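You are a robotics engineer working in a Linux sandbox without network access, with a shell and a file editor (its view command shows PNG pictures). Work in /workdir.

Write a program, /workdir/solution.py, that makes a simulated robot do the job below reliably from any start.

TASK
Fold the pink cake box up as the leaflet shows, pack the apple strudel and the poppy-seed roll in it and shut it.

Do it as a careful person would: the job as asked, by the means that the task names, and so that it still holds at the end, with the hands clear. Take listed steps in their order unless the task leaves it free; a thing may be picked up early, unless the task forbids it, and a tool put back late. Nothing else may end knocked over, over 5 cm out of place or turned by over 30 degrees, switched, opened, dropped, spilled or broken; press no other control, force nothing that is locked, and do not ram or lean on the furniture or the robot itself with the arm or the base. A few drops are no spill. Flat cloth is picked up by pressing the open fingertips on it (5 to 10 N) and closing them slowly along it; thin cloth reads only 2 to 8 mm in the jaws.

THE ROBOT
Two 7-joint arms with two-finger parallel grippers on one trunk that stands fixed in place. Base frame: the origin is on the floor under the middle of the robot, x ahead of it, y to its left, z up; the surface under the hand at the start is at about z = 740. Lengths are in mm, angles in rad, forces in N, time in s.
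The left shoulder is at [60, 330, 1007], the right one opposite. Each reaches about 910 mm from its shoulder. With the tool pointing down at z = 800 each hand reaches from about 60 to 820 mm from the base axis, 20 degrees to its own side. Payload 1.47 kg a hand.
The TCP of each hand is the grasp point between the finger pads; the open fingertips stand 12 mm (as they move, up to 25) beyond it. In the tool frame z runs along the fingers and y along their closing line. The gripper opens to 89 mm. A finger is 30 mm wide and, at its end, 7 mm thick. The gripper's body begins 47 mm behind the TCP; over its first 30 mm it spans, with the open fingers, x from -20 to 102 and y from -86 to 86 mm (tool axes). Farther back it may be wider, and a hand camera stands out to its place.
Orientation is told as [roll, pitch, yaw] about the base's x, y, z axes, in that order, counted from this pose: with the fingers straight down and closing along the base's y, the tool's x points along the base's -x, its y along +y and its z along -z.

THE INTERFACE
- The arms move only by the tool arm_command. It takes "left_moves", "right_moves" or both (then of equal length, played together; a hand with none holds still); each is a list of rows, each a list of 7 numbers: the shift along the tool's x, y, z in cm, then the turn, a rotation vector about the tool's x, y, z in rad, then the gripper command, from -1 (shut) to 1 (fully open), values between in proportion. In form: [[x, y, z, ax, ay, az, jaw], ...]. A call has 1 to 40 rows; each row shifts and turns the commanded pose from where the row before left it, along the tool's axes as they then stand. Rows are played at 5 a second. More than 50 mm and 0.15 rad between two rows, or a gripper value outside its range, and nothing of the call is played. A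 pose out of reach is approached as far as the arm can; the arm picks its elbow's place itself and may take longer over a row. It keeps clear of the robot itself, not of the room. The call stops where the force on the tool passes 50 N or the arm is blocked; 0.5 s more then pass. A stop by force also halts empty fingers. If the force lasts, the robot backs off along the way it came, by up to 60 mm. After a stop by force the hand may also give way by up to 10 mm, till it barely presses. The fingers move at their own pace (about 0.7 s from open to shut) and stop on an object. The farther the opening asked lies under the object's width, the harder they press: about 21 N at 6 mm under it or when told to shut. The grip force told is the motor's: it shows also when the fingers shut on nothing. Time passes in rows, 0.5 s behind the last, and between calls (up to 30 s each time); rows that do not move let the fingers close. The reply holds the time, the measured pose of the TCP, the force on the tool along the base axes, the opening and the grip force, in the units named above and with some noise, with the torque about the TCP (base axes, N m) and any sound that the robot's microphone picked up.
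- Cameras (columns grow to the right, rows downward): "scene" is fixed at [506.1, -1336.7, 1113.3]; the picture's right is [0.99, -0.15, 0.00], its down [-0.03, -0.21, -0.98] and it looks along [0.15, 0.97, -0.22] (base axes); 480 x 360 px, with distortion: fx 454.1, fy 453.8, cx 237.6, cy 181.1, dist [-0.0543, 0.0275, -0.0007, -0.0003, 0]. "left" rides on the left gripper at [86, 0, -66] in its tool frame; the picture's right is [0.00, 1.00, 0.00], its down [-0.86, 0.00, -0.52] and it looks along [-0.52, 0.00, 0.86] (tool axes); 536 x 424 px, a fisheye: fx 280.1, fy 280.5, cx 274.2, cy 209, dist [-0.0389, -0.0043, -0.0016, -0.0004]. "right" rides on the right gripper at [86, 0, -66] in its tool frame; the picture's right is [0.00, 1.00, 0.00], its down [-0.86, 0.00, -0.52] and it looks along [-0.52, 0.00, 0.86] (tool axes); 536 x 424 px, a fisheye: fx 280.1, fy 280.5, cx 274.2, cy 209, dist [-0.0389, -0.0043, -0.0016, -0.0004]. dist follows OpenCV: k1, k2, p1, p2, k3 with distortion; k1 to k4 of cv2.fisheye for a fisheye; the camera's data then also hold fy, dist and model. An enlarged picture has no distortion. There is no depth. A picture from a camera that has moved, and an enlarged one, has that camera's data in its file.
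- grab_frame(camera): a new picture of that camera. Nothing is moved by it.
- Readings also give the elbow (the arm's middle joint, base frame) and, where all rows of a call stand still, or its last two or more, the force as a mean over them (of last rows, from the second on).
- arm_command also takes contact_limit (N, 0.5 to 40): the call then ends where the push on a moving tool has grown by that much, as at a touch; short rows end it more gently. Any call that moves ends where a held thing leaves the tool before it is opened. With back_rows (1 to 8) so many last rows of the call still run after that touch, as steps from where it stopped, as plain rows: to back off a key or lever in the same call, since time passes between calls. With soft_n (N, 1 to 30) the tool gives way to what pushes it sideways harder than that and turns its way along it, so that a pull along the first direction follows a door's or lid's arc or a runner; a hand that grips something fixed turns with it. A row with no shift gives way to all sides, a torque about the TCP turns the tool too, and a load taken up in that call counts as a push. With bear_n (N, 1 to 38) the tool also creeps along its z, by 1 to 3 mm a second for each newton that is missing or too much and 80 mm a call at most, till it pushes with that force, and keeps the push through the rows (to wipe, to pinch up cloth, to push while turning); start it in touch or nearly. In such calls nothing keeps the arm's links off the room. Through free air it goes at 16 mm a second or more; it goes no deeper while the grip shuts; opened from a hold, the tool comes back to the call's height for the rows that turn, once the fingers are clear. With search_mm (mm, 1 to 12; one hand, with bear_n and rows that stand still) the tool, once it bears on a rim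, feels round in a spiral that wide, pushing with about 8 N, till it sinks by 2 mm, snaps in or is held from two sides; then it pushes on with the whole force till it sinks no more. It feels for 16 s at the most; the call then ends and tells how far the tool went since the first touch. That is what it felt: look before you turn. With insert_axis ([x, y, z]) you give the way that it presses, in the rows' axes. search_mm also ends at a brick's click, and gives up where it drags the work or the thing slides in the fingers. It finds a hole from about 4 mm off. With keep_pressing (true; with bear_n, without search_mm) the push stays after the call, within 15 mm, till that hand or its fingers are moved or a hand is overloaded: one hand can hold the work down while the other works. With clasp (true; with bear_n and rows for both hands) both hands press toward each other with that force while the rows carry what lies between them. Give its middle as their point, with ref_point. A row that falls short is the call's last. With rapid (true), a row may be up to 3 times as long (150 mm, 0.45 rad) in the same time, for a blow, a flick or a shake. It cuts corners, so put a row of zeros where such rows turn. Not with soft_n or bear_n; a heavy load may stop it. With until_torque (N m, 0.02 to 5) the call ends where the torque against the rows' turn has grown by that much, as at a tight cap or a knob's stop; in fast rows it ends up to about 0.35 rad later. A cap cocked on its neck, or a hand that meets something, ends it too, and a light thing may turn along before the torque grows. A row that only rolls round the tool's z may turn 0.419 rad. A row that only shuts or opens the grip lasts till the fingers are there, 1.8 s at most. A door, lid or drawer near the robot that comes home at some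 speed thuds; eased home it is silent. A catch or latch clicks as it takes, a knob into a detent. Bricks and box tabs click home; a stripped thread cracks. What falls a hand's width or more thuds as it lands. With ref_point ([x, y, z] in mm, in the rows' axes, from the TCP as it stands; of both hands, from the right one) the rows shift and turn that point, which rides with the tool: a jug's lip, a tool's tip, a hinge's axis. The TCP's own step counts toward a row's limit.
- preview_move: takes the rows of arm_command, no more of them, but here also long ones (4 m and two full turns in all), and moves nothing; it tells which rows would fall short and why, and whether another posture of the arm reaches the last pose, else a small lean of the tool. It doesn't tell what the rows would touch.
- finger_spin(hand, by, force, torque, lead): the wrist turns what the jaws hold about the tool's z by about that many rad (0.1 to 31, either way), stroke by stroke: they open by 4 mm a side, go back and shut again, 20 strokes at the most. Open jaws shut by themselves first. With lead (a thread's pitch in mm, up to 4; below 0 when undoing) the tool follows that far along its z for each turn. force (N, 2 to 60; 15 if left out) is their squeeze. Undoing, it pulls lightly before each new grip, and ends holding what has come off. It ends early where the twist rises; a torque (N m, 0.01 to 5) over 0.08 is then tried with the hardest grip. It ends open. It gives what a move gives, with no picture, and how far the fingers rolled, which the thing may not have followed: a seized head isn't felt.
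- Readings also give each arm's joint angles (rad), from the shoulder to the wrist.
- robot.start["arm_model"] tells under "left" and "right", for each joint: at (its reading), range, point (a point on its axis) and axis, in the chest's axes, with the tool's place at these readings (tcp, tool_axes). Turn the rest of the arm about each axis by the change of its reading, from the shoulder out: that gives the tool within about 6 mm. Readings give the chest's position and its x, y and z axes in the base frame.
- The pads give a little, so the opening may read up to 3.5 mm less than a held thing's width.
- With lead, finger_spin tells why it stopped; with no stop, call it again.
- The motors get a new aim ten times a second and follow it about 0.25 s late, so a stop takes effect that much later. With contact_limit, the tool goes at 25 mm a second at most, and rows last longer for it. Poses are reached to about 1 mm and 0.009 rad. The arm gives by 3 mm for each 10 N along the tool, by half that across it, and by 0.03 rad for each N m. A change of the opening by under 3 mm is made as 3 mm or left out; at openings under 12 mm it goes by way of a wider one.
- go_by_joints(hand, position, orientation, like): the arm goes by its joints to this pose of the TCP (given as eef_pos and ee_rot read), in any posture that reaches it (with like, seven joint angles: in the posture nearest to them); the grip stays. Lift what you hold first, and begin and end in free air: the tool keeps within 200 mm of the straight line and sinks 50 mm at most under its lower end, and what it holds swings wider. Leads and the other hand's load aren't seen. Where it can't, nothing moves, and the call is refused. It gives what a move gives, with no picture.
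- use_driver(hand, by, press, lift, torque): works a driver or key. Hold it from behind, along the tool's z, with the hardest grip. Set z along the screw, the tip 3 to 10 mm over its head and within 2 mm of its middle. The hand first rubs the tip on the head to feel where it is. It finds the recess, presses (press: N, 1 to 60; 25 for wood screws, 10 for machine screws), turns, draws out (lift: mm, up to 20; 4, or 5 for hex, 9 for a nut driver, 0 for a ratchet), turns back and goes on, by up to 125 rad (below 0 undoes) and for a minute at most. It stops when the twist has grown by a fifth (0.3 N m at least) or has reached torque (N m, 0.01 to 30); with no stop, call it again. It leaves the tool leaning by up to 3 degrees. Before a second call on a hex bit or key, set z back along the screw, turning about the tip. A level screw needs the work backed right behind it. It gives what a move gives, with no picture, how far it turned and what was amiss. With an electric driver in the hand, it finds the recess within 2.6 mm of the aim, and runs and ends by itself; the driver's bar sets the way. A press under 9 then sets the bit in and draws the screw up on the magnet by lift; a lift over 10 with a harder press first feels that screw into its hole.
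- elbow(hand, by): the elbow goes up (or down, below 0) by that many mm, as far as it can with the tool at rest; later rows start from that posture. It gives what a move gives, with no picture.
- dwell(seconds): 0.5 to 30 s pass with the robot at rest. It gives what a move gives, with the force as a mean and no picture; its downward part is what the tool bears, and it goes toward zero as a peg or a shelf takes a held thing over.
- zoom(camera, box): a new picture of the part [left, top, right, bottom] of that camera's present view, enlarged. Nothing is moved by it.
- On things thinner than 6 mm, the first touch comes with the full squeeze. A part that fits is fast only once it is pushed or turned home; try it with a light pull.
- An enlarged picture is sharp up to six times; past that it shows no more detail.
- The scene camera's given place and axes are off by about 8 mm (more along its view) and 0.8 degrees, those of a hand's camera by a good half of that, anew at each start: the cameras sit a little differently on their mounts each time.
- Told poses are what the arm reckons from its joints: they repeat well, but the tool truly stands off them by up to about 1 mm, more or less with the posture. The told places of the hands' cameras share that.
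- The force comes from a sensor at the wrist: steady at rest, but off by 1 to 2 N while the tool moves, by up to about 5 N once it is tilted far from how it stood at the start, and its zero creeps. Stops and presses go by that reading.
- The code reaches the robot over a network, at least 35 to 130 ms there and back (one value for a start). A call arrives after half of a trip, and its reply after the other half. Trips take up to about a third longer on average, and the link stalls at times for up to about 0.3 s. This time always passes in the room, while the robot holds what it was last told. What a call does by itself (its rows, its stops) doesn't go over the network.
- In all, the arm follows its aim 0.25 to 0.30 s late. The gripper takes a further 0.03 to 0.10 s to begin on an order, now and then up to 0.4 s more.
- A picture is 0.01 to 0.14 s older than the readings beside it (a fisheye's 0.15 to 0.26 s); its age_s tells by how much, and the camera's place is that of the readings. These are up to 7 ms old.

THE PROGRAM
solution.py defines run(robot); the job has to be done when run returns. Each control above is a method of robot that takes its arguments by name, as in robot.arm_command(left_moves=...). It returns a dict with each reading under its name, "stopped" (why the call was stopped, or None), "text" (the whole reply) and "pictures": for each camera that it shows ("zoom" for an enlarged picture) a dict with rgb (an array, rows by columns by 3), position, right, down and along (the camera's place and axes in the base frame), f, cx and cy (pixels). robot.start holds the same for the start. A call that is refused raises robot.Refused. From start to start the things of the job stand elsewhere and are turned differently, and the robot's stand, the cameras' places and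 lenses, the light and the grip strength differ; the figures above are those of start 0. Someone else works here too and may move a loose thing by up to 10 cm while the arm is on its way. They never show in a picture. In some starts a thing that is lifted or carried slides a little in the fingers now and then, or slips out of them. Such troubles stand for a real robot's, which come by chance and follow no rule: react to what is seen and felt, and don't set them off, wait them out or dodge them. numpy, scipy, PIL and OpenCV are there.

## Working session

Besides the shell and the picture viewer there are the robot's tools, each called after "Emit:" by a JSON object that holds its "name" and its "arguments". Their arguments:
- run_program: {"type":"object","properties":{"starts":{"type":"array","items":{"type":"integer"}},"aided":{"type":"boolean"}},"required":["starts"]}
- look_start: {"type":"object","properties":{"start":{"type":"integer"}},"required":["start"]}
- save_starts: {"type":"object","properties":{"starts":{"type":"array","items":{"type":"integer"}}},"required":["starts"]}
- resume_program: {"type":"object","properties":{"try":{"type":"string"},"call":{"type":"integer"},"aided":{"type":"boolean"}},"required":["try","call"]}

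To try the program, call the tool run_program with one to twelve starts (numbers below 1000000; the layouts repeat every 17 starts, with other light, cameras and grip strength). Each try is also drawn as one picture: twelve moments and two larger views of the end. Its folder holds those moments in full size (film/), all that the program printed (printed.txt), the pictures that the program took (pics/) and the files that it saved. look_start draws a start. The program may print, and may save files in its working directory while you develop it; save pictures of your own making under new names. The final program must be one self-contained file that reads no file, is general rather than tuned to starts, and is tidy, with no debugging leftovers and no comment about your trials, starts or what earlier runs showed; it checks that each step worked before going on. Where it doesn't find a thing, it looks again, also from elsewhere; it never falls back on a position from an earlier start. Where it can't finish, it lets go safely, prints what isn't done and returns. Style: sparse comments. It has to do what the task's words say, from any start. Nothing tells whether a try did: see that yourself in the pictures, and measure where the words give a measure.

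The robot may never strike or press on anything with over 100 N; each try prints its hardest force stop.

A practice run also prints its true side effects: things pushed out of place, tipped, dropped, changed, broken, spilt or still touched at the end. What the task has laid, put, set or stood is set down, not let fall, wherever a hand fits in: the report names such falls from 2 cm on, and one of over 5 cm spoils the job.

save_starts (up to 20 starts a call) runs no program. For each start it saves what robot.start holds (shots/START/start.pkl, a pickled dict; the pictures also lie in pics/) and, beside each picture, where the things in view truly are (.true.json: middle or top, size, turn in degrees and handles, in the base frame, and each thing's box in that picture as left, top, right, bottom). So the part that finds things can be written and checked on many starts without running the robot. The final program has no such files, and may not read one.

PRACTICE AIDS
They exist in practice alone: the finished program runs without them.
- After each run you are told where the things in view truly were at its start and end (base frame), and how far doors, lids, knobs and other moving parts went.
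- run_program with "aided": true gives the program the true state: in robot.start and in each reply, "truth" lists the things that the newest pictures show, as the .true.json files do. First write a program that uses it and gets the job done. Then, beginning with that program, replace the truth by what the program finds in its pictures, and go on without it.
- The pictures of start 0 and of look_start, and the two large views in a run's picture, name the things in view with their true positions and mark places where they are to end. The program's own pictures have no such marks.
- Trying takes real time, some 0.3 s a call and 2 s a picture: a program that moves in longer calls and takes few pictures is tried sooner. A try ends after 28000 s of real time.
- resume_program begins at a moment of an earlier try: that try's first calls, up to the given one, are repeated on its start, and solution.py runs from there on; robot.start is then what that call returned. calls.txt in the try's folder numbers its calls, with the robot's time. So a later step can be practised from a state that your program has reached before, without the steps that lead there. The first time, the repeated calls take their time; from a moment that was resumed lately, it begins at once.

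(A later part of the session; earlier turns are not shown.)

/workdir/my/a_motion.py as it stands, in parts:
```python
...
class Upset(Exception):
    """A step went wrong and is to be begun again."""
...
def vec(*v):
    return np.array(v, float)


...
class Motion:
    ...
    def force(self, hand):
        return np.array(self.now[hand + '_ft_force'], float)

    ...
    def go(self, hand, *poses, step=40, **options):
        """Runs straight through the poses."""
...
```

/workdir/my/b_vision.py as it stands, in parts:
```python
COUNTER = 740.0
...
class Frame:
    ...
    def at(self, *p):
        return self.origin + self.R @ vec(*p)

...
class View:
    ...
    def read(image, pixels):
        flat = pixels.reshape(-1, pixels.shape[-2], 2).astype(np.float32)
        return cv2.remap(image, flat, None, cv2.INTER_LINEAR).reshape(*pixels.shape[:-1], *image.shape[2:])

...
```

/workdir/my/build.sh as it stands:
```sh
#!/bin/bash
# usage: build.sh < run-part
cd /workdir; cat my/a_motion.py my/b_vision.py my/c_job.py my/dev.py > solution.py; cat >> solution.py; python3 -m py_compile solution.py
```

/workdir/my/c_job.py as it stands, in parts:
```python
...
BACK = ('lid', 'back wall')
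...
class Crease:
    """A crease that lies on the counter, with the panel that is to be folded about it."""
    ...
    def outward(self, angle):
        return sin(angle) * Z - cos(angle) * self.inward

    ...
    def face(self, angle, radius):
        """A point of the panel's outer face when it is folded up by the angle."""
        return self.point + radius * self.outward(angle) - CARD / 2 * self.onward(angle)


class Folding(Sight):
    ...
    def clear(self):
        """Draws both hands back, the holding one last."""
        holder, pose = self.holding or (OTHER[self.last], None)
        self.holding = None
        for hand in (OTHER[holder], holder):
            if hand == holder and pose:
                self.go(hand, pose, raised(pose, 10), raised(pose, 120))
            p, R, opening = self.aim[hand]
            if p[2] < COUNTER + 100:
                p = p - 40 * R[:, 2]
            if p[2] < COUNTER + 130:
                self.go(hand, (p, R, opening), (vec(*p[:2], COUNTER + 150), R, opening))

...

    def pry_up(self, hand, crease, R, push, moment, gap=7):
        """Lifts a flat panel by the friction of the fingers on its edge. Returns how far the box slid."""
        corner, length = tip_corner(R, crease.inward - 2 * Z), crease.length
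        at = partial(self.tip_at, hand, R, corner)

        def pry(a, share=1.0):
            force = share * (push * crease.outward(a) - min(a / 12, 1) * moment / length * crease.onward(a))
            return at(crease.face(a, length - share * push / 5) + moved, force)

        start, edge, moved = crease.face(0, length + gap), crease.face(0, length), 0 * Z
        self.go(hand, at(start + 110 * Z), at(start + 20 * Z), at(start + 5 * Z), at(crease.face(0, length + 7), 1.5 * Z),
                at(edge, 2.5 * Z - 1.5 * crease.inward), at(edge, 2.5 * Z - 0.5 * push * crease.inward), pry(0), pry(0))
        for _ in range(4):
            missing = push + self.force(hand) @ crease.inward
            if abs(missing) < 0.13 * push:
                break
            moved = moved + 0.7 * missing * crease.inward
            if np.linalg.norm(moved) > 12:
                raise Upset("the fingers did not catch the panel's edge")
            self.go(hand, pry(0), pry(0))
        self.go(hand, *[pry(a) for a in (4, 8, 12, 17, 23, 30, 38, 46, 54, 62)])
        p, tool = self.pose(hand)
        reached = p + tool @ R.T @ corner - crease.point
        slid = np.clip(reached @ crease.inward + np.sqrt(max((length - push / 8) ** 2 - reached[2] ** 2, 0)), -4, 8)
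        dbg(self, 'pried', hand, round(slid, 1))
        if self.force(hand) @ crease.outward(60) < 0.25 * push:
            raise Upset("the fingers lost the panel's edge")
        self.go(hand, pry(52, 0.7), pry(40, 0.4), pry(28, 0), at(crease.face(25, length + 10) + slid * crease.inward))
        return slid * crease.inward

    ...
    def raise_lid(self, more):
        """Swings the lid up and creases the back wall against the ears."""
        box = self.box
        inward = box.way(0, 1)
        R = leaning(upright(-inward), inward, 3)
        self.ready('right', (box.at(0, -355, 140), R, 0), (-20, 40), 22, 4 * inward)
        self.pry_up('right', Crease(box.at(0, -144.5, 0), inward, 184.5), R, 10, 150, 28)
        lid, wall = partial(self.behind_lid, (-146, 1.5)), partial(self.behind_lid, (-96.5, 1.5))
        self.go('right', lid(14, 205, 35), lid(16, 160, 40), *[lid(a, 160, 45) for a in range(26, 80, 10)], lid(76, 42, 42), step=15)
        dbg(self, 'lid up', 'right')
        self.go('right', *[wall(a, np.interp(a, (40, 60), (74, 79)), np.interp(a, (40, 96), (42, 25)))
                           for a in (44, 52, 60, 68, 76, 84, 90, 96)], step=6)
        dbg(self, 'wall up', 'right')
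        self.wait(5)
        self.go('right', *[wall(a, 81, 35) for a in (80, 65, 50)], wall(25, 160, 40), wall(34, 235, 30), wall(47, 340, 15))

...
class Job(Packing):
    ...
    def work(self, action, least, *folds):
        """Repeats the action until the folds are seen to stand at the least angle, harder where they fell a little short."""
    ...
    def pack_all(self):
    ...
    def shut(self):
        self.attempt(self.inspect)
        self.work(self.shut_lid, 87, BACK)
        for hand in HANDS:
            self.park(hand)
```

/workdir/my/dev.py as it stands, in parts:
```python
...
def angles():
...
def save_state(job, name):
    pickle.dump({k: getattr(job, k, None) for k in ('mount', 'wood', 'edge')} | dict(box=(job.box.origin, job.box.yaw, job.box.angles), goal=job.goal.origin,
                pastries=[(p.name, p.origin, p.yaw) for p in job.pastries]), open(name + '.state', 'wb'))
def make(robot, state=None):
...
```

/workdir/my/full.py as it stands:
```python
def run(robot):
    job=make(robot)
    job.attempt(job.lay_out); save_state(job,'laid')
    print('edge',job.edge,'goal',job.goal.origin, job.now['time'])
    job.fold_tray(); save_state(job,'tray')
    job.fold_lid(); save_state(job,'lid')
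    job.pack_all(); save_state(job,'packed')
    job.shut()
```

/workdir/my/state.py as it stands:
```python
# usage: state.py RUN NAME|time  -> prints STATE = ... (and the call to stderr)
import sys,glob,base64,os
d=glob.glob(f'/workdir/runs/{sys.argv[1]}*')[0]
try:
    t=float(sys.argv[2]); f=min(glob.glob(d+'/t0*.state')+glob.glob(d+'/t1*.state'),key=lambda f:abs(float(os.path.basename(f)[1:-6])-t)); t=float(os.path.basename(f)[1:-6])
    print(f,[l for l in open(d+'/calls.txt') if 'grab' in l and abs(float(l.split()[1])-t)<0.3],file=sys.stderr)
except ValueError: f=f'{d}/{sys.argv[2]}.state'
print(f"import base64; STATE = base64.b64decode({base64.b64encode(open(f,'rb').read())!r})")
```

```bash
cd /workdir; sed -n 421,900p my/c_job.py
```

```text
    def tuck_flap(self):
        """The left hand takes the lid over and tucks the flap in, while the right one backs the box."""
        ahead, bend = self.box.way(0, 1), min(50, self.box.angles['flap'] - 20)
        self.shift('left', 45 * ahead + 70 * Z)
        self.go('left', raised(self.fork(30, bend), 50))
        self.go('left', *[self.fork(ajar, bend) for ajar in (30, 26, 22, 18)], step=10)
        dbg(self, 'forked', 'left')
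        wall = partial(self.behind_lid, (-96.5, 1.5))
        self.go('right', wall(95, 90, 15), wall(75, 70, 25), wall(70, 42, 25), wall(86, 40, 25), step=10)
        dbg(self, 'backed', 'right')
        self.go('left', *[self.fork(18, b) for b in np.linspace(bend, 110, 8)])
        dbg(self, 'bent', 'left')
        self.go('left', *[self.fork(ajar, 110) for ajar in (16, 14, 12, 10.5, 9.5)])
        dbg(self, 'tucked', 'left')
        self.go('left', *[self.fork(9.5, b) for b in (95, 80, 65)], raised(self.fork(9.5, 50), 30))
        dbg(self, 'free', 'left')

    def shut_lid(self, more):
        box = self.box
        R = leaning(upright(box.way(1, 0)), box.way(0, 1), 15)
        press = partial(self.tip_at, 'left', R, tip_corner(R, -Z))
        if box.angles['lid'] < 78:
            self.lower_lid()
            self.tuck_flap()
        else:
            self.park('right')
            self.travel('left', press(box.at(0, 60, 170)))
        self.go('left', press(box.at(0, 60, 105)))
        self.go('left', press(box.at(0, 60, 80)), *[press(box.at(0, 62, 49.5), (4 + more / 2) * Z)] * 2, step=6)
        self.wait(20)
        dbg(self, 'pressed', 'left')
        self.go('left', press(box.at(0, 62, 60)), step=4)
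        dbg(self, 'released', 'left')
        self.shift('right', 15 * box.way(0, -1))
        dbg(self, 'unbacked', 'right')


class Packing(Folding):
    """Carries the pastries low with the left hand, in a grip too light to dent them."""

    def gripping(self):
        forces = []
        for _ in range(4):
            self.wait(0.5)
            forces.append(self.now['left_finger_force'])
        print('   grip', self.width('left'), np.round(np.mean(forces), 1), self.force('left'))
        return np.mean(forces) > 0.7 and abs(self.width('left') - GRIP) < 6

    def carry(self, *poses, **options):
        """A soft thing in a light grip is at times told as lost while it is still there."""
        for _ in range(12):
            try:
                return self.go('left', *poses, **options)
            except Upset as upset:
                if 'left the tool' not in str(upset):
                    raise
                if poses[-1][2] != GRIP:
                    return
                if not self.gripping():
                    break
                poses = poses[np.argmin([np.linalg.norm(p - self.aim['left'][0]) for p, _, _ in poses]):]
        raise Upset('the pastry is not in the fingers')

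    def tool_for(self, place, yaw, pitch):
        """Tool axes for a grip across a pastry, pitched along it and rolled as far as the reach needs, and that roll."""
        along, across = turn(Z, yaw).T[:2]
        wrist = (place - self.arm['left'].shoulder) * vec(1, 1, 0) - 271 * sin(pitch) * along
        inward = -across * np.sign(across @ wrist + 1e-9)
        roll = next((a for a in range(25) if np.linalg.norm(wrist + 271 * sin(a) * inward) < 700), 25)
        return leaning(leaning(upright(along), -along, pitch), inward, roll), roll

    def touch_down(self, pose, leeway, **options):
        """Lowers the hand to the pose, or until it is borne a little above it."""
        try:
            self.carry(pose, **options)
        except Upset:
            if self.aim['left'][0][2] > pose[0][2] + leeway:
                raise
            self.shift('left', 1.5 * Z)

    def pack(self, pastry, y):
        box, slot = self.box, self.box.at(0, y, 0)
        if pastry.way(1, 0) @ (pastry.origin - self.arm['left'].shoulder) < 0:
            pastry.yaw += 180
        pastry.yaw = (pastry.yaw + 180) % 360 - 180
        leans = [(self.lean_needed('left', p, 695), along) for p, along in ((pastry.origin, pastry.way(1, 0)), (slot, box.way(1, 0)))]
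        pitch = max(-lean * way @ along for (way, lean), along in leans)
        reach = 12 - 15 * sin(pitch) - 33 * sin(self.tool_for(pastry.origin, pastry.yaw, pitch)[1]) - tip_length(GRIP)

        def hand(place, yaw, height=None, opening=GRIP):
            """The pose in which the pastry lies at the place, or is carried over it at the height."""
            R, roll = self.tool_for(place, yaw, pitch)
            if height is not None:
                place = vec(*place[:2], COUNTER + height + 26 * sin(roll))
            return place + 15 * Z + reach * R[:, 2], R, opening

        def between(start, end):
            return [hand(start[0] + s * (end[0] - start[0]), start[1] + s * (end[1] - start[1]), CARRIED) for s in np.linspace(0, 1, 7)]

        def set_down(place, yaw):
            self.carry(raised(hand(place, yaw), 22), step=8, contact_limit=2.5)
            self.touch_down(hand(place, yaw), 20, step=2, contact_limit=2)
            dbg(self, 'down', 'left')
            pastry.origin, pastry.yaw = place, yaw

        self.travel('left', hand(pastry.origin, pastry.yaw, 150, 68))
        self.go('left', hand(pastry.origin, pastry.yaw, 100, 68))
        self.confirm(pastry, self.look('left'), 2.5)
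        home = pastry.origin, pastry.yaw
        self.go('left', hand(*home, 70, 68))
        self.touch_down(hand(*home, opening=68), 15, contact_limit=3)
        try:
            self.carry((*self.aim['left'][:2], GRIP))
            if not self.gripping():
                raise Upset(f'the {pastry.name} is not in the fingers')
            self.carry(raised(self.aim['left'], 12), hand(*home, CARRIED), step=12)
            self.carry(*between(home, (slot, box.yaw)), step=25)
            pastry.origin, pastry.yaw = held = box.at(0, y, CARRIED), box.yaw
            view = self.look('left')
            self.confirm(pastry, view, 4)
            ahead = (pastry.origin - held[0]) @ box.way(1, 0)
            view.known = view.known * (1 - cv2.dilate(view.draw(pastry), np.ones((15, 15))))
            self.confirm(box, view)
            self.carry(hand(box.at(-ahead, y, 0), box.yaw, CARRIED))
            set_down(box.at(-ahead, y, CARD), box.yaw)
        except Upset:
            p, R, _ = self.aim['left']
            if self.gripping():
                self.carry(*between((p, np.degrees(np.arctan2(R[1, 0], R[0, 0]))), home), step=25)
                set_down(*home)
            raise
        finally:
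            self.carry((*self.aim['left'][:2], 60))
            self.wait(0.5)
            self.shift('left', 45 * Z, step=15)
            self.shift('left', 70 * Z)

    def packed(self, pastry, y):
        x, at, _ = self.box.local(pastry.origin)
        return abs(x) < 6 and abs(at - y) < 10 and abs(sin(pastry.yaw - self.box.yaw)) < 0.12


class Job(Packing):
    def attempt(self, action):
        for attempt in range(4):
            try:
                if attempt:
                    self.clear()
                return action()
            except Upset as upset:
                print('Once more:', upset)
        raise Failed

    def work(self, action, least, *folds):
        """Repeats the action until the folds are seen to stand at the least angle, harder where they fell a little short."""
        more = 0
        for attempt in range(6):
            try:
                if attempt:
                    self.clear()
                    self.inspect(*folds)
                    short = least - min(self.box.angles[panels[0]] for panels in folds)
                    if short <= 0:
                        return
                    more += 5 * (short < 15)
                if attempt < 5:
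                    if not self.box.angles['lid']:
                        self.place(self.goal, 40)
                    action(more)
            except Upset as upset:
                print('Once more:', upset)
        raise Failed

    def move_box(self, reach, nearest):
        """Slides the box to where both hands reach it and `reach` mm ahead of it are clear of the pastries' board."""
        board = min(p.at(x, y, 0)[1] for p in self.pastries for x in (-95, 95) for y in (-33, 33))
        self.goal = Frame(np.clip(530, self.edge + 105, self.edge + 160), min(nearest, board - reach), 0)
        self.place(self.goal)

    def lay_out(self):
        self.survey()
        self.calibrate('right')
        self.move_box(228, -200)
        self.calibrate('left')
        self.inspect()

    def fold_tray(self):
        for name in SIDES:
            self.work(partial(self.fold_side, name), 80, [name + ' side'])
        for end in ('back', 'front'):
            self.work(partial(self.fold_ears, end), EAR_FOLDED, *[[f'{name} {end} ear'] for name in SIDES])
        self.work(self.fold_front, 80, FRONT)
        self.box.angles.update(dict.fromkeys((*FRONT, 'near side', 'far side', 'near front ear', 'far front ear'), 90.0))

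    def fold_lid(self):
        self.attempt(partial(self.move_box, 120, -120))
        self.work(self.fold_near_wing, 86, ['near wing'])
        self.work(self.fold_far_wing, 86, ['far wing'])
        self.work(self.fold_flap, 62, ['flap'])
        self.work(self.raise_lid, 15, BACK)

    def pack_all(self):
        def pack(pastry, y):
            for _ in range(3):
                self.inspect()
                self.find(pastry)
                if self.packed(pastry, y):
                    return
                self.pack(pastry, y)
            raise Upset(f'the {pastry.name} does not lie in its place')

        self.pastries.sort(key=lambda p: np.linalg.norm(p.origin - self.arm['left'].shoulder))
        for pastry, y in zip(self.pastries, (-42, 32)):
            self.attempt(partial(pack, pastry, y))

    def shut(self):
        self.attempt(self.inspect)
        self.work(self.shut_lid, 87, BACK)
        for hand in HANDS:
            self.park(hand)
```

```bash
cd /workdir; my/build.sh < my/full.py; ls runs | tail -5
```

```text
058_start15
058_start8
059_start25
059_start32
060_start0
```

Emit:
{"name": "run_program", "arguments": {"starts": [6,0], "aided": true}}

```text
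start 6: the program crashed; ended at 646 s after 341 calls; force stops 0; side effects: none; picture: runs/061_start6/film.png
truly, at the start (base frame, mm): pink cake box middle [588.0, -74.0, 741.0], turned -169.0 degrees; apple strudel middle [830.0, 161.0, 769.0], turned -180.0 degrees; pink cake box inside top [589.0, -76.0, 743.0], turned -169.0 degrees; poppy-seed roll middle [746.0, 161.0, 769.0], turned -180.0 degrees; pink cake box right side middle [475.0, -95.0, 741.0], turned to 0.0 degrees (shut 90.0, open 0.0); pink cake box right back ear middle [497.0, -214.0, 741.0], turned to 0.0 degrees (shut 90.0, open 0.0); pink cake box inner wall middle [556.0, 98.0, 741.0], turned to 0.0 degrees (shut 90.0, open 0.0); pink cake box right front ear middle [452.0, 25.0, 741.0], turned to -0.0 degrees (shut 90.0, open 0.0); pink cake box back wall middle [611.0, -193.0, 741.0], turned to -0.0 degrees (shut 90.0, open 0.0); pink cake box wall top middle [561.0, 71.0, 741.0], turned to -0.0 degrees (shut 90.0, open 0.0); pink cake box right lid wing middle [528.0, -329.0, 741.0], turned to 0.0 degrees (shut 90.0, open 0.0); pink cake box front wall middle [566.0, 45.0, 741.0], turned to -0.0 degrees (shut 90.0, open 0.0); pink cake box lid middle [632.0, -306.0, 741.0], turned to 0.0 degrees (shut 90.0, open 0.0); pink cake box left side middle [702.0, -53.0, 741.0], turned to 0.0 degrees (shut 90.0, open 0.0); pink cake box left back ear middle [724.0, -171.0, 741.0], turned to 0.0 degrees (shut 90.0, open 0.0); pink cake box left front ear middle [679.0, 67.0, 741.0], turned to -0.0 degrees (shut 90.0, open 0.0)
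truly, at the end (base frame, mm): pink cake box middle [534.0, 66.0, 742.0], turned 180.0 degrees; apple strudel middle [830.0, 161.0, 769.0], turned -180.0 degrees; pink cake box inside top [534.0, 65.0, 744.0], turned 180.0 degrees; poppy-seed roll middle [746.0, 161.0, 769.0], turned -180.0 degrees; pink cake box right lid wing middle [448.0, -165.0, 784.0], turned to 90.7 degrees (shut 90.0, open 0.0); pink cake box right back ear middle [470.0, -29.0, 767.0], turned to 84.3 degrees (shut 90.0, open 0.0); pink cake box lid middle [534.0, -167.0, 765.0], turned to 16.6 degrees (shut 90.0, open 0.0); pink cake box lid flap middle [534.0, -254.0, 807.0], turned to 78.6 degrees (shut 90.0, open 0.0); pink cake box left back ear middle [599.0, -28.0, 767.0], turned to 87.7 degrees (shut 90.0, open 0.0); pink cake box back wall middle [534.0, -54.0, 742.0], turned to -2.5 degrees (shut 90.0, open 0.0); pink cake box right side middle [443.0, 67.0, 767.0], turned to 90.4 degrees (shut 90.0, open 0.0); pink cake box left lid wing middle [621.0, -165.0, 784.0], turned to 90.8 degrees (shut 90.0, open 0.0); pink cake box wall top middle [534.0, 160.0, 789.0], turned to 91.4 degrees (shut 90.0, open 0.0); pink cake box left side middle [626.0, 67.0, 767.0], turned to 90.5 degrees (shut 90.0, open 0.0); pink cake box front wall middle [534.0, 163.0, 766.0], turned to 89.4 degrees (shut 90.0, open 0.0); pink cake box inner wall middle [534.0, 156.0, 766.0], turned to 87.8 degrees (shut 90.0, open 0.0)
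truly, parts that move: pink cake box right side turns from 90 (shut) to 0 (open) degrees: 0 at the start, 0 to 157.9 on the way, 90.4 at the end; pink cake box right back ear turns from 90 (shut) to 0 (open) degrees: 0 at the start, -69 to 165.5 on the way, 84.3 at the end; pink cake box inner wall turns from 90 (shut) to 0 (open) degrees: 0 at the start, 0 to 108.9 on the way, 87.8 at the end; pink cake box right front ear turns from 90 (shut) to 0 (open) degrees: -0 at the start, -69 to 163.1 on the way, 89.6 at the end; pink cake box back wall turns from 90 (shut) to 0 (open) degrees: -0 at the start, -2.5 to 0.3 on the way, -2.5 at the end; pink cake box wall top turns from 90 (shut) to 0 (open) degrees: -0 at the start, -0 to 98 on the way, 91.4 at the end; pink cake box right lid wing turns from 90 (shut) to 0 (open) degrees: 0 at the start, 0 to 155.6 on the way, 90.7 at the end; pink cake box front wall turns from 90 (shut) to 0 (open) degrees: -0 at the start, -0.1 to 90.8 on the way, 89.4 at the end
0.6  0.4] 
520 hold p=[-17.5  36.9  30.9] e=[ 5.9 -2.2 17.8] F=[-0.6  4.3 22.4] w=0.0 lidflap=79 |535 -129 -1
    v31 pink  share=0.90 doubt=1.3 err=[-1.2  1.2  0.3]
529 pried p=[  -1.8 -244.5  181. ] e=[ 0.2 -0.3 -0.1] F=[-0.2 -0.6 -0.1] w=0.0 8.0 lid=52 |535 -128 -1
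Once more: the fingers lost the panel's edge
    v32 pink  share=0.45 doubt=2.1 err=[ -0.1 -14.5   0.6] lid=0/14 near wing=86/91
    v32 pink  share=0.99 doubt=1.1 err=[0.1 1.  0.6] back wall=5/-2 lid=6/14
552 hold p=[-17.4  37.6  30.8] e=[ 6.3 -2.4 16.5] F=[ 0.1  4.1 22.2] w=0.0 lid=14 |536 -65 -1
    v33 pink  share=0.36 doubt=1.8 err=[-0.9  6.9  0.8]
Once more: the pink cake box has moved
    v34 pink  share=1.00 doubt=1.1 err=[0.7 1.7 0.6] back wall=6/0 lid=7/15
575 hold p=[-16.9  38.   31. ] e=[ 6.3 -0.8 16.8] F=[-1.6  5.4 23. ] w=0.0  |536 -65 -1
    v35 pink  share=0.85 doubt=1.4 err=[-0.5  1.8  0.5]
582 pried p=[  -2.6 -241.7  181.1] e=[-0.2 -0.5 -0.3] F=[-0.5 -0.8 -0.2] w=0.0 8.0 lid=53 |536 -65 -1
Once more: the fingers lost the panel's edge
    v36 pink  share=0.66 doubt=1.6 err=[-0.4 -1.5 -0.3] lid=0/16 near wing=86/91 far wing=85/91
    v36 pink  share=0.97 doubt=1.2 err=[-0.6  1.1 -0.2] back wall=6/-2 lid=6/16
606 hold p=[-16.9  38.6  30.6] e=[ 6.1  0.1 15.6] F=[-1.9  4.2 22.9] w=0.0 lid=16 |535 2 0
    v37 pink  share=0.36 doubt=1.8 err=[-0.7  7.1 -0.4]
Once more: the pink cake box has moved
    v38 pink  share=0.99 doubt=1.1 err=[-0.5  1.3 -0.2] back wall=6/0 lid=7/16
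630 hold p=[-16.8  37.7  30.8] e=[ 6.4 -0.8 15.8] F=[ 0.4  4.4 22.1] w=0.0  |535 2 0
    v39 pink  share=0.82 doubt=1.4 err=[-0.8  2.1 -0.3]
637 pried p=[  -3.2 -240.1  181.6] e=[-0.8  0.  -0.1] F=[-0.4 -1.3  0. ] w=0.0 8.0 lid=54 |535 2 0
Once more: the fingers lost the panel's edge
    v40 pink  share=0.65 doubt=1.9 err=[ 0.2 -4.7 -0.1] front wall=82/89 lid=0/17 flap=74/79 near wing=87/91
    v40 pink  share=0.98 doubt=1.2 err=[-0.2  1.1  0.2] back wall=6/-2 lid=7/17
Traceback (most recent call last):
  File "solution.py", line 1240, in run
    job.fold_lid(); save_state(job,'lid')
    ~~~~~~~~~~~~^^
  File "solution.py", line 1124, in fold_lid
    self.work(self.raise_lid, 15, BACK)
    ~~~~~~~~~^^^^^^^^^^^^^^^^^^^^^^^^^^
  File "solution.py", line 1096, in work
    raise Failed
<run_path>.Failed

start 0: the program crashed; ended at 640 s after 338 calls; force stops 0; side effects: none; picture: runs/061_start0/film.png
truly, at the start (base frame, mm): pink cake box middle [607.0, -113.0, 741.0], turned 175.0 degrees; apple strudel middle [800.0, 210.0, 769.0], turned -145.0 degrees; pink cake box inside top [607.0, -115.0, 743.0], turned 175.0 degrees; poppy-seed roll middle [731.0, 162.0, 769.0], turned -145.0 degrees; pink cake box right front ear middle [502.0, 18.0, 741.0], turned to -0.0 degrees (shut 90.0, open 0.0); pink cake box right back ear middle [482.0, -223.0, 741.0], turned to 0.0 degrees (shut 90.0, open 0.0); pink cake box right side middle [492.0, -104.0, 741.0], turned to 0.0 degrees (shut 90.0, open 0.0); pink cake box inner wall middle [622.0, 61.0, 741.0], turned to 0.0 degrees (shut 90.0, open 0.0); pink cake box right lid wing middle [481.0, -343.0, 741.0], turned to 0.0 degrees (shut 90.0, open 0.0); pink cake box wall top middle [619.0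, 34.0, 741.0], turned to -0.0 degrees (shut 90.0, open 0.0); pink cake box front wall middle [617.0, 7.0, 741.0], turned to -0.0 degrees (shut 90.0, open 0.0); pink cake box back wall middle [597.0, -234.0, 741.0], turned to -0.0 degrees (shut 90.0, open 0.0); pink cake box lid middle [587.0, -349.0, 741.0], turned to 0.0 degrees (shut 90.0, open 0.0); cooling board middle [765.0, 186.0, 747.0], turned -145.0 degrees; pink cake box left back ear middle [712.0, -243.0, 741.0], turned to 0.0 degrees (shut 90.0, open 0.0); pink cake box lid flap middle [578.0, -459.0, 741.0], turned to 0.0 degrees (shut 90.0, open 0.0)
truly, at the end (base frame, mm): pink cake box middle [530.0, 68.0, 742.0], turned -180.0 degrees; apple strudel middle [800.0, 210.0, 769.0], turned -145.0 degrees; pink cake box inside top [530.0, 66.0, 744.0], turned -180.0 degrees; poppy-seed roll middle [731.0, 162.0, 769.0], turned -145.0 degrees; pink cake box right lid wing middle [444.0, -164.0, 785.0], turned to 91.1 degrees (shut 90.0, open 0.0); pink cake box right back ear middle [466.0, -28.0, 767.0], turned to 84.4 degrees (shut 90.0, open 0.0); pink cake box lid middle [531.0, -165.0, 766.0], turned to 17.3 degrees (shut 90.0, open 0.0); pink cake box lid flap middle [531.0, -252.0, 810.0], turned to 78.7 degrees (shut 90.0, open 0.0); pink cake box left back ear middle [595.0, -28.0, 767.0], turned to 84.7 degrees (shut 90.0, open 0.0); pink cake box back wall middle [531.0, -53.0, 742.0], turned to -2.4 degrees (shut 90.0, open 0.0); pink cake box right side middle [439.0, 67.0, 766.0], turned to 90.4 degrees (shut 90.0, open 0.0); pink cake box left lid wing middle [617.0, -163.0, 785.0], turned to 91.7 degrees (shut 90.0, open 0.0); pink cake box wall top middle [530.0, 161.0, 789.0],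 turned to 92.9 degrees (shut 90.0, open 0.0); pink cake box left side middle [621.0, 68.0, 766.0], turned to 90.4 degrees (shut 90.0, open 0.0); pink cake box front wall middle [530.0, 165.0, 766.0], turned to 89.4 degrees (shut 90.0, open 0.0); pink cake box inner wall middle [530.0, 157.0, 766.0], turned to 86.2 degrees (shut 90.0, open 0.0)
truly, parts that move: pink cake box right front ear turns from 90 (shut) to 0 (open) degrees: -0 at the start, -68.8 to 164.1 on the way, 89.6 at the end; pink cake box right back ear turns from 90 (shut) to 0 (open) degrees: 0 at the start, -68.8 to 165.5 on the way, 84.4 at the end; pink cake box right side turns from 90 (shut) to 0 (open) degrees: 0 at the start, 0 to 157.8 on the way, 90.4 at the end; pink cake box inner wall turns from 90 (shut) to 0 (open) degrees: 0 at the start, 0 to 108.8 on the way, 86.2 at the end; pink cake box right lid wing turns from 90 (shut) to 0 (open) degrees: 0 at the start, 0 to 156.5 on the way, 91.1 at the end; pink cake box wall top turns from 90 (shut) to 0 (open) degrees: -0 at the start, -0 to 97.5 on the way, 92.9 at the end; pink cake box front wall turns from 90 (shut) to 0 (open) degrees: -0 at the start, -0.1 to 90.7 on the way, 89.4 at the end; pink cake box back wall turns from 90 (shut) to 0 (open) degrees: -0 at the start, -2.6 to 0.4 on the way, -2.4 at the end
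 0.6 -0.5 -0.1] F=[ 1.5 -2.6  1.9] w=0.0 lidflap=136 |531 -125 0
    v30 pink  share=0.99 doubt=1.0 err=[ 0.5  0.8 -0.5] 
516 hold p=[-17.6  37.4  30.6] e=[ 5.8 -1.7 17.4] F=[-2.3  4.2 22.4] w=0.0 lidflap=79 |531 -126 0
    v31 pink  share=0.82 doubt=1.3 err=[ 0.9  2.2 -0.4]
525 pried p=[  -2.6 -244.1  181.3] e=[-0.1  0.4  0.2] F=[-0.5 -1.3 -0.5] w=0.0 8.0 lid=54 |531 -125 0
Once more: the fingers lost the panel's edge
    v32 pink  share=0.46 doubt=2.1 err=[  0.5 -15.7  -0.2] lid=0/15
    v32 pink  share=0.99 doubt=1.0 err=[ 0.6  1.6 -0.1] back wall=5/-3 lid=6/15
548 hold p=[-16.7  37.8  31. ] e=[ 6.6 -1.1 16.7] F=[-1.3  3.6 21.7] w=0.0 lid=15 |531 -62 0
    v33 pink  share=0.25 doubt=1.9 err=[1.2 2.8 0.3]
Once more: the pink cake box has moved
    v34 pink  share=1.00 doubt=1.1 err=[ 1.1  2.5 -0. ] back wall=6/0 lid=7/16
571 hold p=[-16.7  37.5  30.7] e=[ 6.5 -1.4 16.4] F=[-0.5  3.7 22.6] w=0.0  |530 -62 0
    v35 pink  share=0.70 doubt=1.5 err=[1.3 5.8 0.2]
578 pried p=[  -3.5 -242.8  182.2] e=[-0.7  0.3  0.7] F=[-0.5 -1.9  0.2] w=0.0 8.0 lid=55 |530 -62 0
Once more: the fingers lost the panel's edge
    v36 pink  share=0.62 doubt=2.0 err=[ 0.7 -2.   0. ] front wall=85/89 lid=0/16 flap=74/79 near wing=86/91 far wing=87/92
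    v36 pink  share=0.95 doubt=1.4 err=[ 1.1  2.2 -0.1] back wall=6/-3 lid=6/16
600 hold p=[-17.4  37.3  30.8] e=[ 5.7 -1.3 15.6] F=[-1.9  3.9 22.6] w=0.0 lid=16 |530 5 0
    v37 pink  share=0.35 doubt=1.9 err=[1.2 7.8 0.1]
Once more: the pink cake box has moved
    v38 pink  share=1.00 doubt=1.1 err=[ 0.6  1.8 -0.1] back wall=6/0 lid=7/16
622 hold p=[-16.6  38.3  30.7] e=[ 6.4 -0.2 15.6] F=[-1.4  3.2 21.6] w=0.0  |530 5 0
    v39 pink  share=0.67 doubt=1.5 err=[0.8 4.9 0. ]
630 pried p=[  -2.6 -241.6  181.4] e=[ 0.1  0.  -0.4] F=[-0.7 -1.9 -0.1] w=0.0 8.0 lid=55 |530 5 0
Once more: the fingers lost the panel's edge
    v40 pink  share=0.96 doubt=1.3 err=[0.8 1.2 0.1] back wall=6/-2 lid=7/17
Traceback (most recent call last):
  File "solution.py", line 1240, in run
    job.fold_lid(); save_state(job,'lid')
    ~~~~~~~~~~~~^^
  File "solution.py", line 1124, in fold_lid
    self.work(self.raise_lid, 15, BACK)
    ~~~~~~~~~^^^^^^^^^^^^^^^^^^^^^^^^^^
  File "solution.py", line 1096, in work
    raise Failed
<run_path>.Failed
```

```bash
cd /workdir; grep -n -A8 "pried" runs/060_start0/printed.txt | tail -24; echo; tail -45 runs/061_start0/printed.txt | head -24; ls runs/061_start0 | head -80 | tr '\n' ' '
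```

```text
    v28 pink  share=0.98 doubt=1.0 err=[0.8 0.8 0.3] 
476 hold p=[ -28.4 -187.1   30.6] e=[ 6.6 -2.6 24.8] F=[-1.4  5.9 23.4] w=0.0 Llidwing=92 |532 -126 -1
    v29 pink  share=1.05 doubt=1.1 err=[ 0.8 -0.6  0.3]
482 pried p=[ -18.  -349.    60.6] e=[ 2.2 -8.5  8. ] F=[ -0.2 -12.5  11.7] w=0.0 4.3 lidflap=58 |532 -126 -1
494 over p=[ -17.9 -305.6   52.7] e=[ 0.6 -0.5 -0.1] F=[ 1.5 -2.6  1.9] w=0.0 lidflap=136 |531 -125 0
    v30 pink  share=0.99 doubt=1.0 err=[ 0.5  0.8 -0.5] 
516 hold p=[-17.6  37.4  30.6] e=[ 5.8 -1.7 17.4] F=[-2.3  4.2 22.4] w=0.0 lidflap=79 |531 -126 0
    v31 pink  share=0.82 doubt=1.3 err=[ 0.9  2.2 -0.4]
525 pried p=[  -2.6 -244.1  181.3] e=[-0.1  0.4  0.2] F=[-0.5 -1.3 -0.5] w=0.0 8.0 lid=54 |531 -125 0
Once more: the fingers lost the panel's edge
    v32 pink  share=0.46 doubt=2.1 err=[  0.5 -15.7  -0.2] lid=0/15
    v32 pink  share=0.99 doubt=1.0 err=[ 0.6  1.6 -0.1] back wall=5/-3 lid=6/15
548 hold p=[-16.7  37.8  31. ] e=[ 6.6 -1.1 16.7] F=[-1.3  3.6 21.7] w=0.0 lid=15 |531 -62 0
    v33 pink  share=0.25 doubt=1.9 err=[1.2 2.8 0.3]
Once more: the pink cake box has moved
    v34 pink  share=1.00 doubt=1.1 err=[ 1.1  2.5 -0. ] back wall=6/0 lid=7/16
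571 hold p=[-16.7  37.5  30.7] e=[ 6.5 -1.4 16.4] F=[-0.5  3.7 22.6] w=0.0  |530 -62 0
    v35 pink  share=0.70 doubt=1.5 err=[1.3 5.8 0.2]
578 pried p=[  -3.5 -242.8  182.2] e=[-0.7  0.3  0.7] F=[-0.5 -1.9  0.2] w=0.0 8.0 lid=55 |530 -62 0
Once more: the fingers lost the panel's edge
    v36 pink  share=0.62 doubt=2.0 err=[ 0.7 -2.   0. ] front wall=85/89 lid=0/16 flap=74/79 near wing=86/91 far wing=87/92
    v36 pink  share=0.95 doubt=1.4 err=[ 1.1  2.2 -0.1] back wall=6/-3 lid=6/16
600 hold p=[-17.4  37.3  30.8] e=[ 5.7 -1.3 15.6] F=[-1.9  3.9 22.6] w=0.0 lid=16 |530 5 0
    v37 pink  share=0.35 doubt=1.9 err=[1.2 7.8 0.1]
calls.txt film film.png laid.state pics printed.txt solution.py t00045.1.state t00063.5.state t00081.8.state t00104.9.state t00152.2.state t00195.0.state t00236.9.state t00279.1.state t00336.4.state t00355.0.state t00372.8.state t00417.7.state t00462.2.state t00504.0.state t00534.4.state t00559.0.state t00586.9.state t00609.7.state t00640.1.state tray.state v001.pkl v002.pkl v003.pkl v004.pkl v005.pkl v006.pkl v007.pkl v008.pkl v009.pkl v010.pkl v011.pkl v012.pkl v013.pkl v014.pkl v015.pkl v016.pkl v017.pkl v018.pkl v019.pkl v020.pkl v021.pkl v022.pkl v023.pkl v024.pkl v025.pkl v026.pkl v027.pkl v028.pkl v029.pkl v030.pkl v031.pkl v032.pkl v033.pkl v034.pkl v035.pkl v036.pkl v037.pkl v038.pkl v039.pkl v040.pkl 
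```

View /workdir/runs/061_start0/film.png

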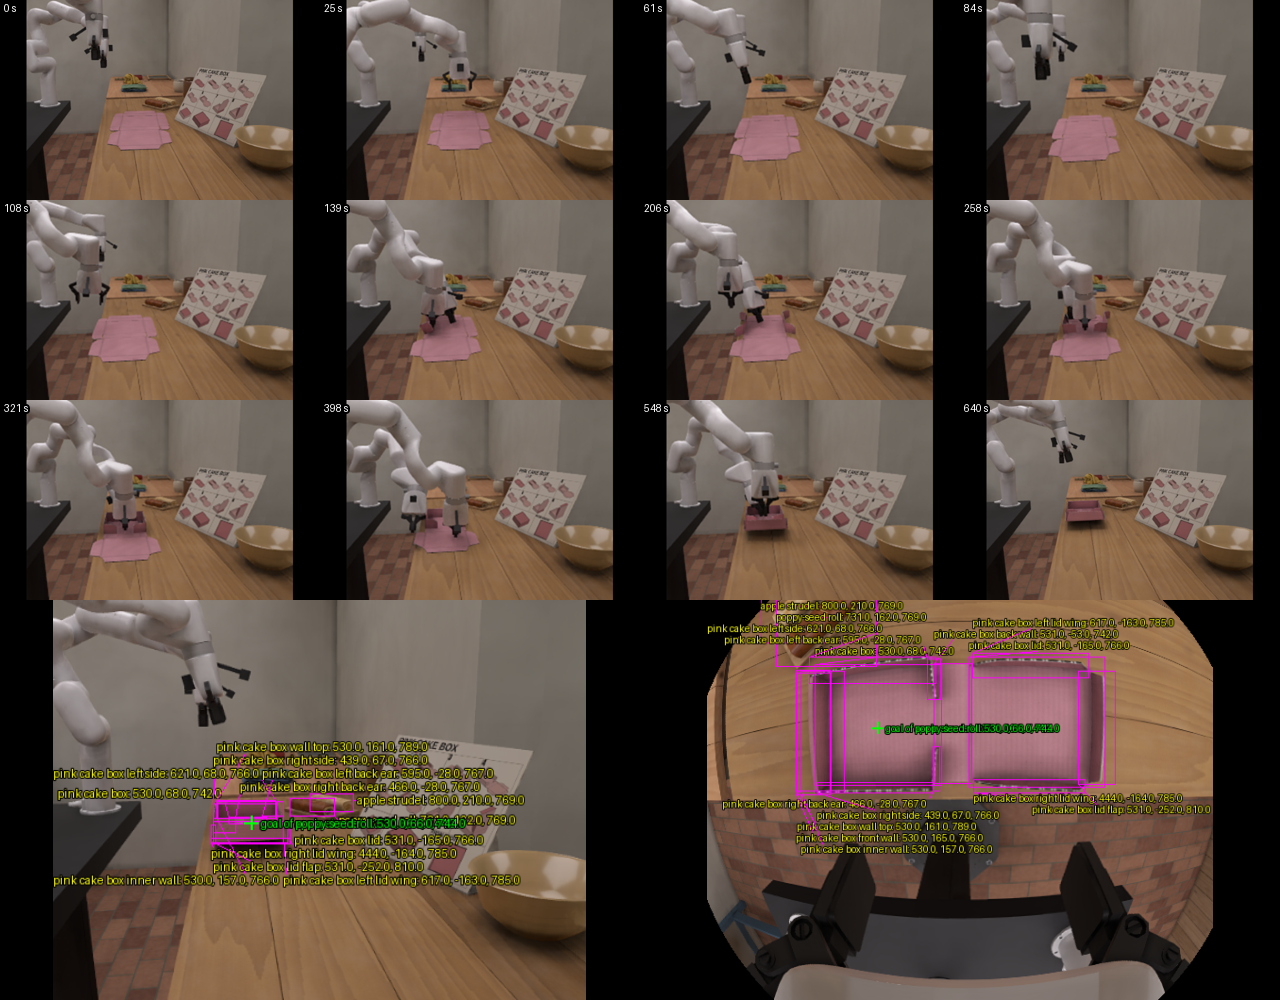

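```bash
cd /workdir; ls runs/060_start0/ | head -5; grep -n -B2 -A6 "lid=" runs/055*/printed.txt | head -60; grep -n -A14 "def raise_lid" runs/060_start0/solution.py; grep -n "def pry_up" -A30 runs/060_start0/solution.py
```

```text
calls.txt
film
film.png
packed.state
pics
runs/055_start0/printed.txt-71-579 hold p=[-17.4  37.   30.6] e=[ 6.1 -2.2 17.4] F=[-2.2  4.1 22.4] w=0.0 lidflap=101 |532 -128 -1
runs/055_start0/printed.txt-72-    v35 pink  share=0.70 doubt=1.2 err=[ 1.3  1.9 -0.2]
runs/055_start0/printed.txt:73:586 pried p=[  -0.6 -246.4  186.7] e=[ 1.5 -2.1  4.8] F=[ 0.3 -5.9  6.8] w=0.0 1.3 lid=62 |532 -128 -1
runs/055_start0/printed.txt:74:594 lid up p=[  -0.3 -184.5   50.4] e=[-0.3 -0.9  0.1] F=[-0.4 -4.4  1.3] w=0.0 bwall=8 lid=65 |532 -128 -1
runs/055_start0/printed.txt:75:598 wall up p=[  -0.2 -112.8   98.4] e=[-0.2 -0.7  2.6] F=[-0.7 -3.9  3.1] w=0.0 Rbear=97 Rlidwing=89 bwall=69 lid=58 Lbear=92 |532 -128 -1
runs/055_start0/printed.txt-76-    v36 pink  share=0.97 doubt=1.1 err=[ 1.1  1.9 -0.2] far front ear=84/90
runs/055_start0/printed.txt-77-    v37 pink  share=0.99 doubt=1.2 err=[ 1.   2.4 -0.3] far front ear=84/90
runs/055_start0/printed.txt-78-    v38 poppy share=0.85 doubt=2.6 err=[0.3 1.7 0. ] -1
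runs/055_start0/printed.txt-79-    v38 poppy share=0.80 doubt=2.4 err=[  2.2  -1.8 -14. ] -1
runs/055_start0/printed.txt-80-    v39 poppy share=0.50 doubt=1.1 err=[-0.8  3.9  0. ] -1
runs/055_start0/printed.txt-81-   grip 54 54.0 0.3
--
runs/055_start15/printed.txt-62-501 hold p=[-16.3  37.6  31.7] e=[ 7.4 -1.5 19.5] F=[-0.1  5.  24.4] w=0.0 lidflap=101 |570 -135 0
runs/055_start15/printed.txt-63-    v31 pink  share=1.00 doubt=1.2 err=[ 1.   1.6 -0.2]
runs/055_start15/printed.txt:64:510 pried p=[  -1.4 -247.7  186.9] e=[ 0.9 -3.7  5.4] F=[-1.  -5.2  8.2] w=0.0 -0.4 lid=62 |570 -135 0
runs/055_start15/printed.txt:65:518 lid up p=[  -0.6 -185.3   50.5] e=[-0.6 -1.7  0.2] F=[-0.3 -3.4  0.8] w=0.0 bwall=8 lid=64 |570 -135 0
runs/055_start15/printed.txt:66:522 wall up p=[  -0.5 -111.8   97.3] e=[-0.5  0.3  1.5] F=[ 0.2 -1.1  2.4] w=0.0 Rbear=88 bwall=71 lid=58 Lbear=88 |570 -135 0
runs/055_start15/printed.txt-67-    v32 pink  share=1.01 doubt=1.1 err=[-1.   0.7 -0.3] far front ear=84/90 far back ear=81/85
runs/055_start15/printed.txt-68-    v33 pink  share=1.00 doubt=1.1 err=[-1.2  1.9 -0.2] far front ear=84/90 far back ear=81/85
runs/055_start15/printed.txt-69-    v34 poppy share=0.90 doubt=2.1 err=[-1.8  0.1  0. ] -1
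runs/055_start15/printed.txt-70-    v34 poppy share=0.80 doubt=2.1 err=[  1.8   1.4 -14. ] -1
runs/055_start15/printed.txt-71-    v35 poppy share=0.50 doubt=1.1 err=[-3.6 -0.2  0. ] -1
runs/055_start15/printed.txt-72-   grip 54 53.8 0.5
867:    def raise_lid(self, more):
868-        """Swings the lid up and creases the back wall against the ears."""
869-        box = self.box
870-        inward = box.way(0, 1)
871-        R = leaning(upright(-inward), inward, 3)
872-        self.ready('right', (box.at(0, -355, 140), R, 0), (-20, 40), 22, 4 * inward)
873-        self.pry_up('right', Crease(box.at(0, -144.5, 0), inward, 184.5), R, 9, 150)
874-        lid, wall = partial(self.behind_lid, (-146, 1.5)), partial(self.behind_lid, (-96.5, 1.5))
875-        self.go('right', lid(14, 205, 35), lid(16, 160, 40), *[lid(a, 160, 45) for a in range(26, 80, 10)], lid(76, 42, 42), step=15)
876-        dbg(self, 'lid up', 'right')
877-        self.go('right', *[wall(a, np.interp(a, (40, 60), (74, 79)), np.interp(a, (40, 96), (42, 25)))
878-                           for a in (44, 52, 60, 68, 76, 84, 90, 96)], step=6)
879-        dbg(self, 'wall up', 'right')
880-        self.wait(5)
881-        self.go('right', *[wall(a, 81, 35) for a in (80, 65, 50)], wall(25, 160, 40), wall(34, 235, 30), wall(47, 340, 15))
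712:    def pry_up(self, hand, crease, R, push, moment):
713-        """Lifts a flat panel by the friction of the fingers on its edge. Returns how far the box slid."""
714-        corner, length = tip_corner(R, crease.inward - 2 * Z), crease.length
715-        at = partial(self.tip_at, hand, R, corner)
716-
717-        def pry(a, share=1.0):
718-            force = share * (push * crease.outward(a) - min(a / 12, 1) * moment / length * crease.onward(a))
719-            return at(crease.face(a, length - share * push / 5) + moved, force)
720-
721-        start, edge, moved = crease.face(0, length + 7), crease.face(0, length), 0 * Z
722-        self.go(hand, at(start + 110 * Z), at(start + 20 * Z), at(start + 5 * Z), at(start, 1.5 * Z),
723-                at(edge, 2.5 * Z - 1.5 * crease.inward), at(edge, 2.5 * Z - 0.5 * push * crease.inward), pry(0), pry(0))
724-        for _ in range(4):
725-            missing = push + self.force(hand) @ crease.inward
726-            if abs(missing) < 0.13 * push:
727-                break
728-            moved = moved + 0.7 * missing * crease.inward
729-            if np.linalg.norm(moved) > 12:
730-                raise Upset("the fingers did not catch the panel's edge")
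731-            self.go(hand, pry(0), pry(0))
732-        self.go(hand, *[pry(a) for a in (4, 8, 12, 17, 23, 30, 38, 46, 54, 62)])
733-        p, tool = self.pose(hand)
734-        reached = p + tool @ R.T @ corner - crease.point
735-        slid = np.clip(reached @ crease.inward + np.sqrt(max((length - push / 8) ** 2 - reached[2] ** 2, 0)), -4, 8)
736-        dbg(self, 'pried', hand, round(slid, 1))
737-        if self.force(hand) @ crease.outward(60) < 0.25 * push:
738-            raise Upset("the fingers lost the panel's edge")
739-        self.go(hand, pry(52, 0.7), pry(40, 0.4), pry(28, 0), at(crease.face(25, length + 10) + slid * crease.inward))
740-        return slid * crease.inward
741-
742-    def fold_over(self, hand, panel, crease, R, angle, slide=0 * Z, last_push=5):
```

```bash
cd /workdir; python3 - <<'EOF'
s=open('my/c_job.py').read()
s=s.replace('''    def pry_up(self, hand, crease, R, push, moment, gap=7):''','''    def pry_up(self, hand, crease, R, push, moment, gap=7, least=0.25):''')
s=s.replace('''        if self.force(hand) @ crease.outward(60) < 0.25 * push:
            raise Upset("the fingers lost the panel's edge")
        self.go(hand, pry(52, 0.7), pry(40, 0.4), pry(28, 0), at(crease.face(25, length + 10) + slid * crease.inward))''','''        if self.force(hand) @ crease.outward(60) < least * push:
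            raise Upset("the fingers lost the panel's edge")
        self.go(hand, pry(52, 0.7), pry(40, 0.4), pry(28, 0), at(crease.face(25, length + gap + 3) + slid * crease.inward))''')
s=s.replace('''        self.pry_up('right', Crease(box.at(0, -144.5, 0), inward, 184.5), R, 10, 150, 28)
        lid, wall = partial(self.behind_lid, (-146, 1.5)), partial(self.behind_lid, (-96.5, 1.5))
        self.go('right', lid(14, 205, 35), lid(16, 160, 40), *[lid(a, 160, 45) for a in range(26, 80, 10)], lid(76, 42, 42), step=15)
''','''        if box.angles['lid'] < 5:
            self.pry_up('right', Crease(box.at(0, -144.5, 0), inward, 184.5), R, 10, 150, gap=28, least=-1)
        lid, wall = partial(self.behind_lid, (-146, 1.5)), partial(self.behind_lid, (-96.5, 1.5))
        self.go('right', lid(20, 235, 25), lid(7, 215, 35), lid(8.5, 165, 40), *[lid(a, 160, 45) for a in range(16, 80, 10)],
                lid(76, 42, 42), step=15)
''')
s=s.replace('''            if p[2] < COUNTER + 130:
                self.go(hand, (p, R, opening), (vec(*p[:2], COUNTER + 150), R, opening))''','''            height = COUNTER + (280 if hand == 'right' and self.box.angles['flap'] else 150)
            if p[2] < height - 20:
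                self.go(hand, (p, R, opening), (vec(*p[:2], height), R, opening))''')
open('my/c_job.py','w').write(s)
EOF
(python3 my/state.py 061_start0 504; cat <<'EOF'
def run(robot):
    job=make(robot,STATE)
    job.work(job.raise_lid, 15, BACK); save_state(job,'lid')
    job.pack_all(); save_state(job,'packed')
    job.shut()
EOF
) | my/build.sh
```

```text
/workdir/runs/061_start0/t00504.0.state ['260 504.1 s grab_frame\n']
```

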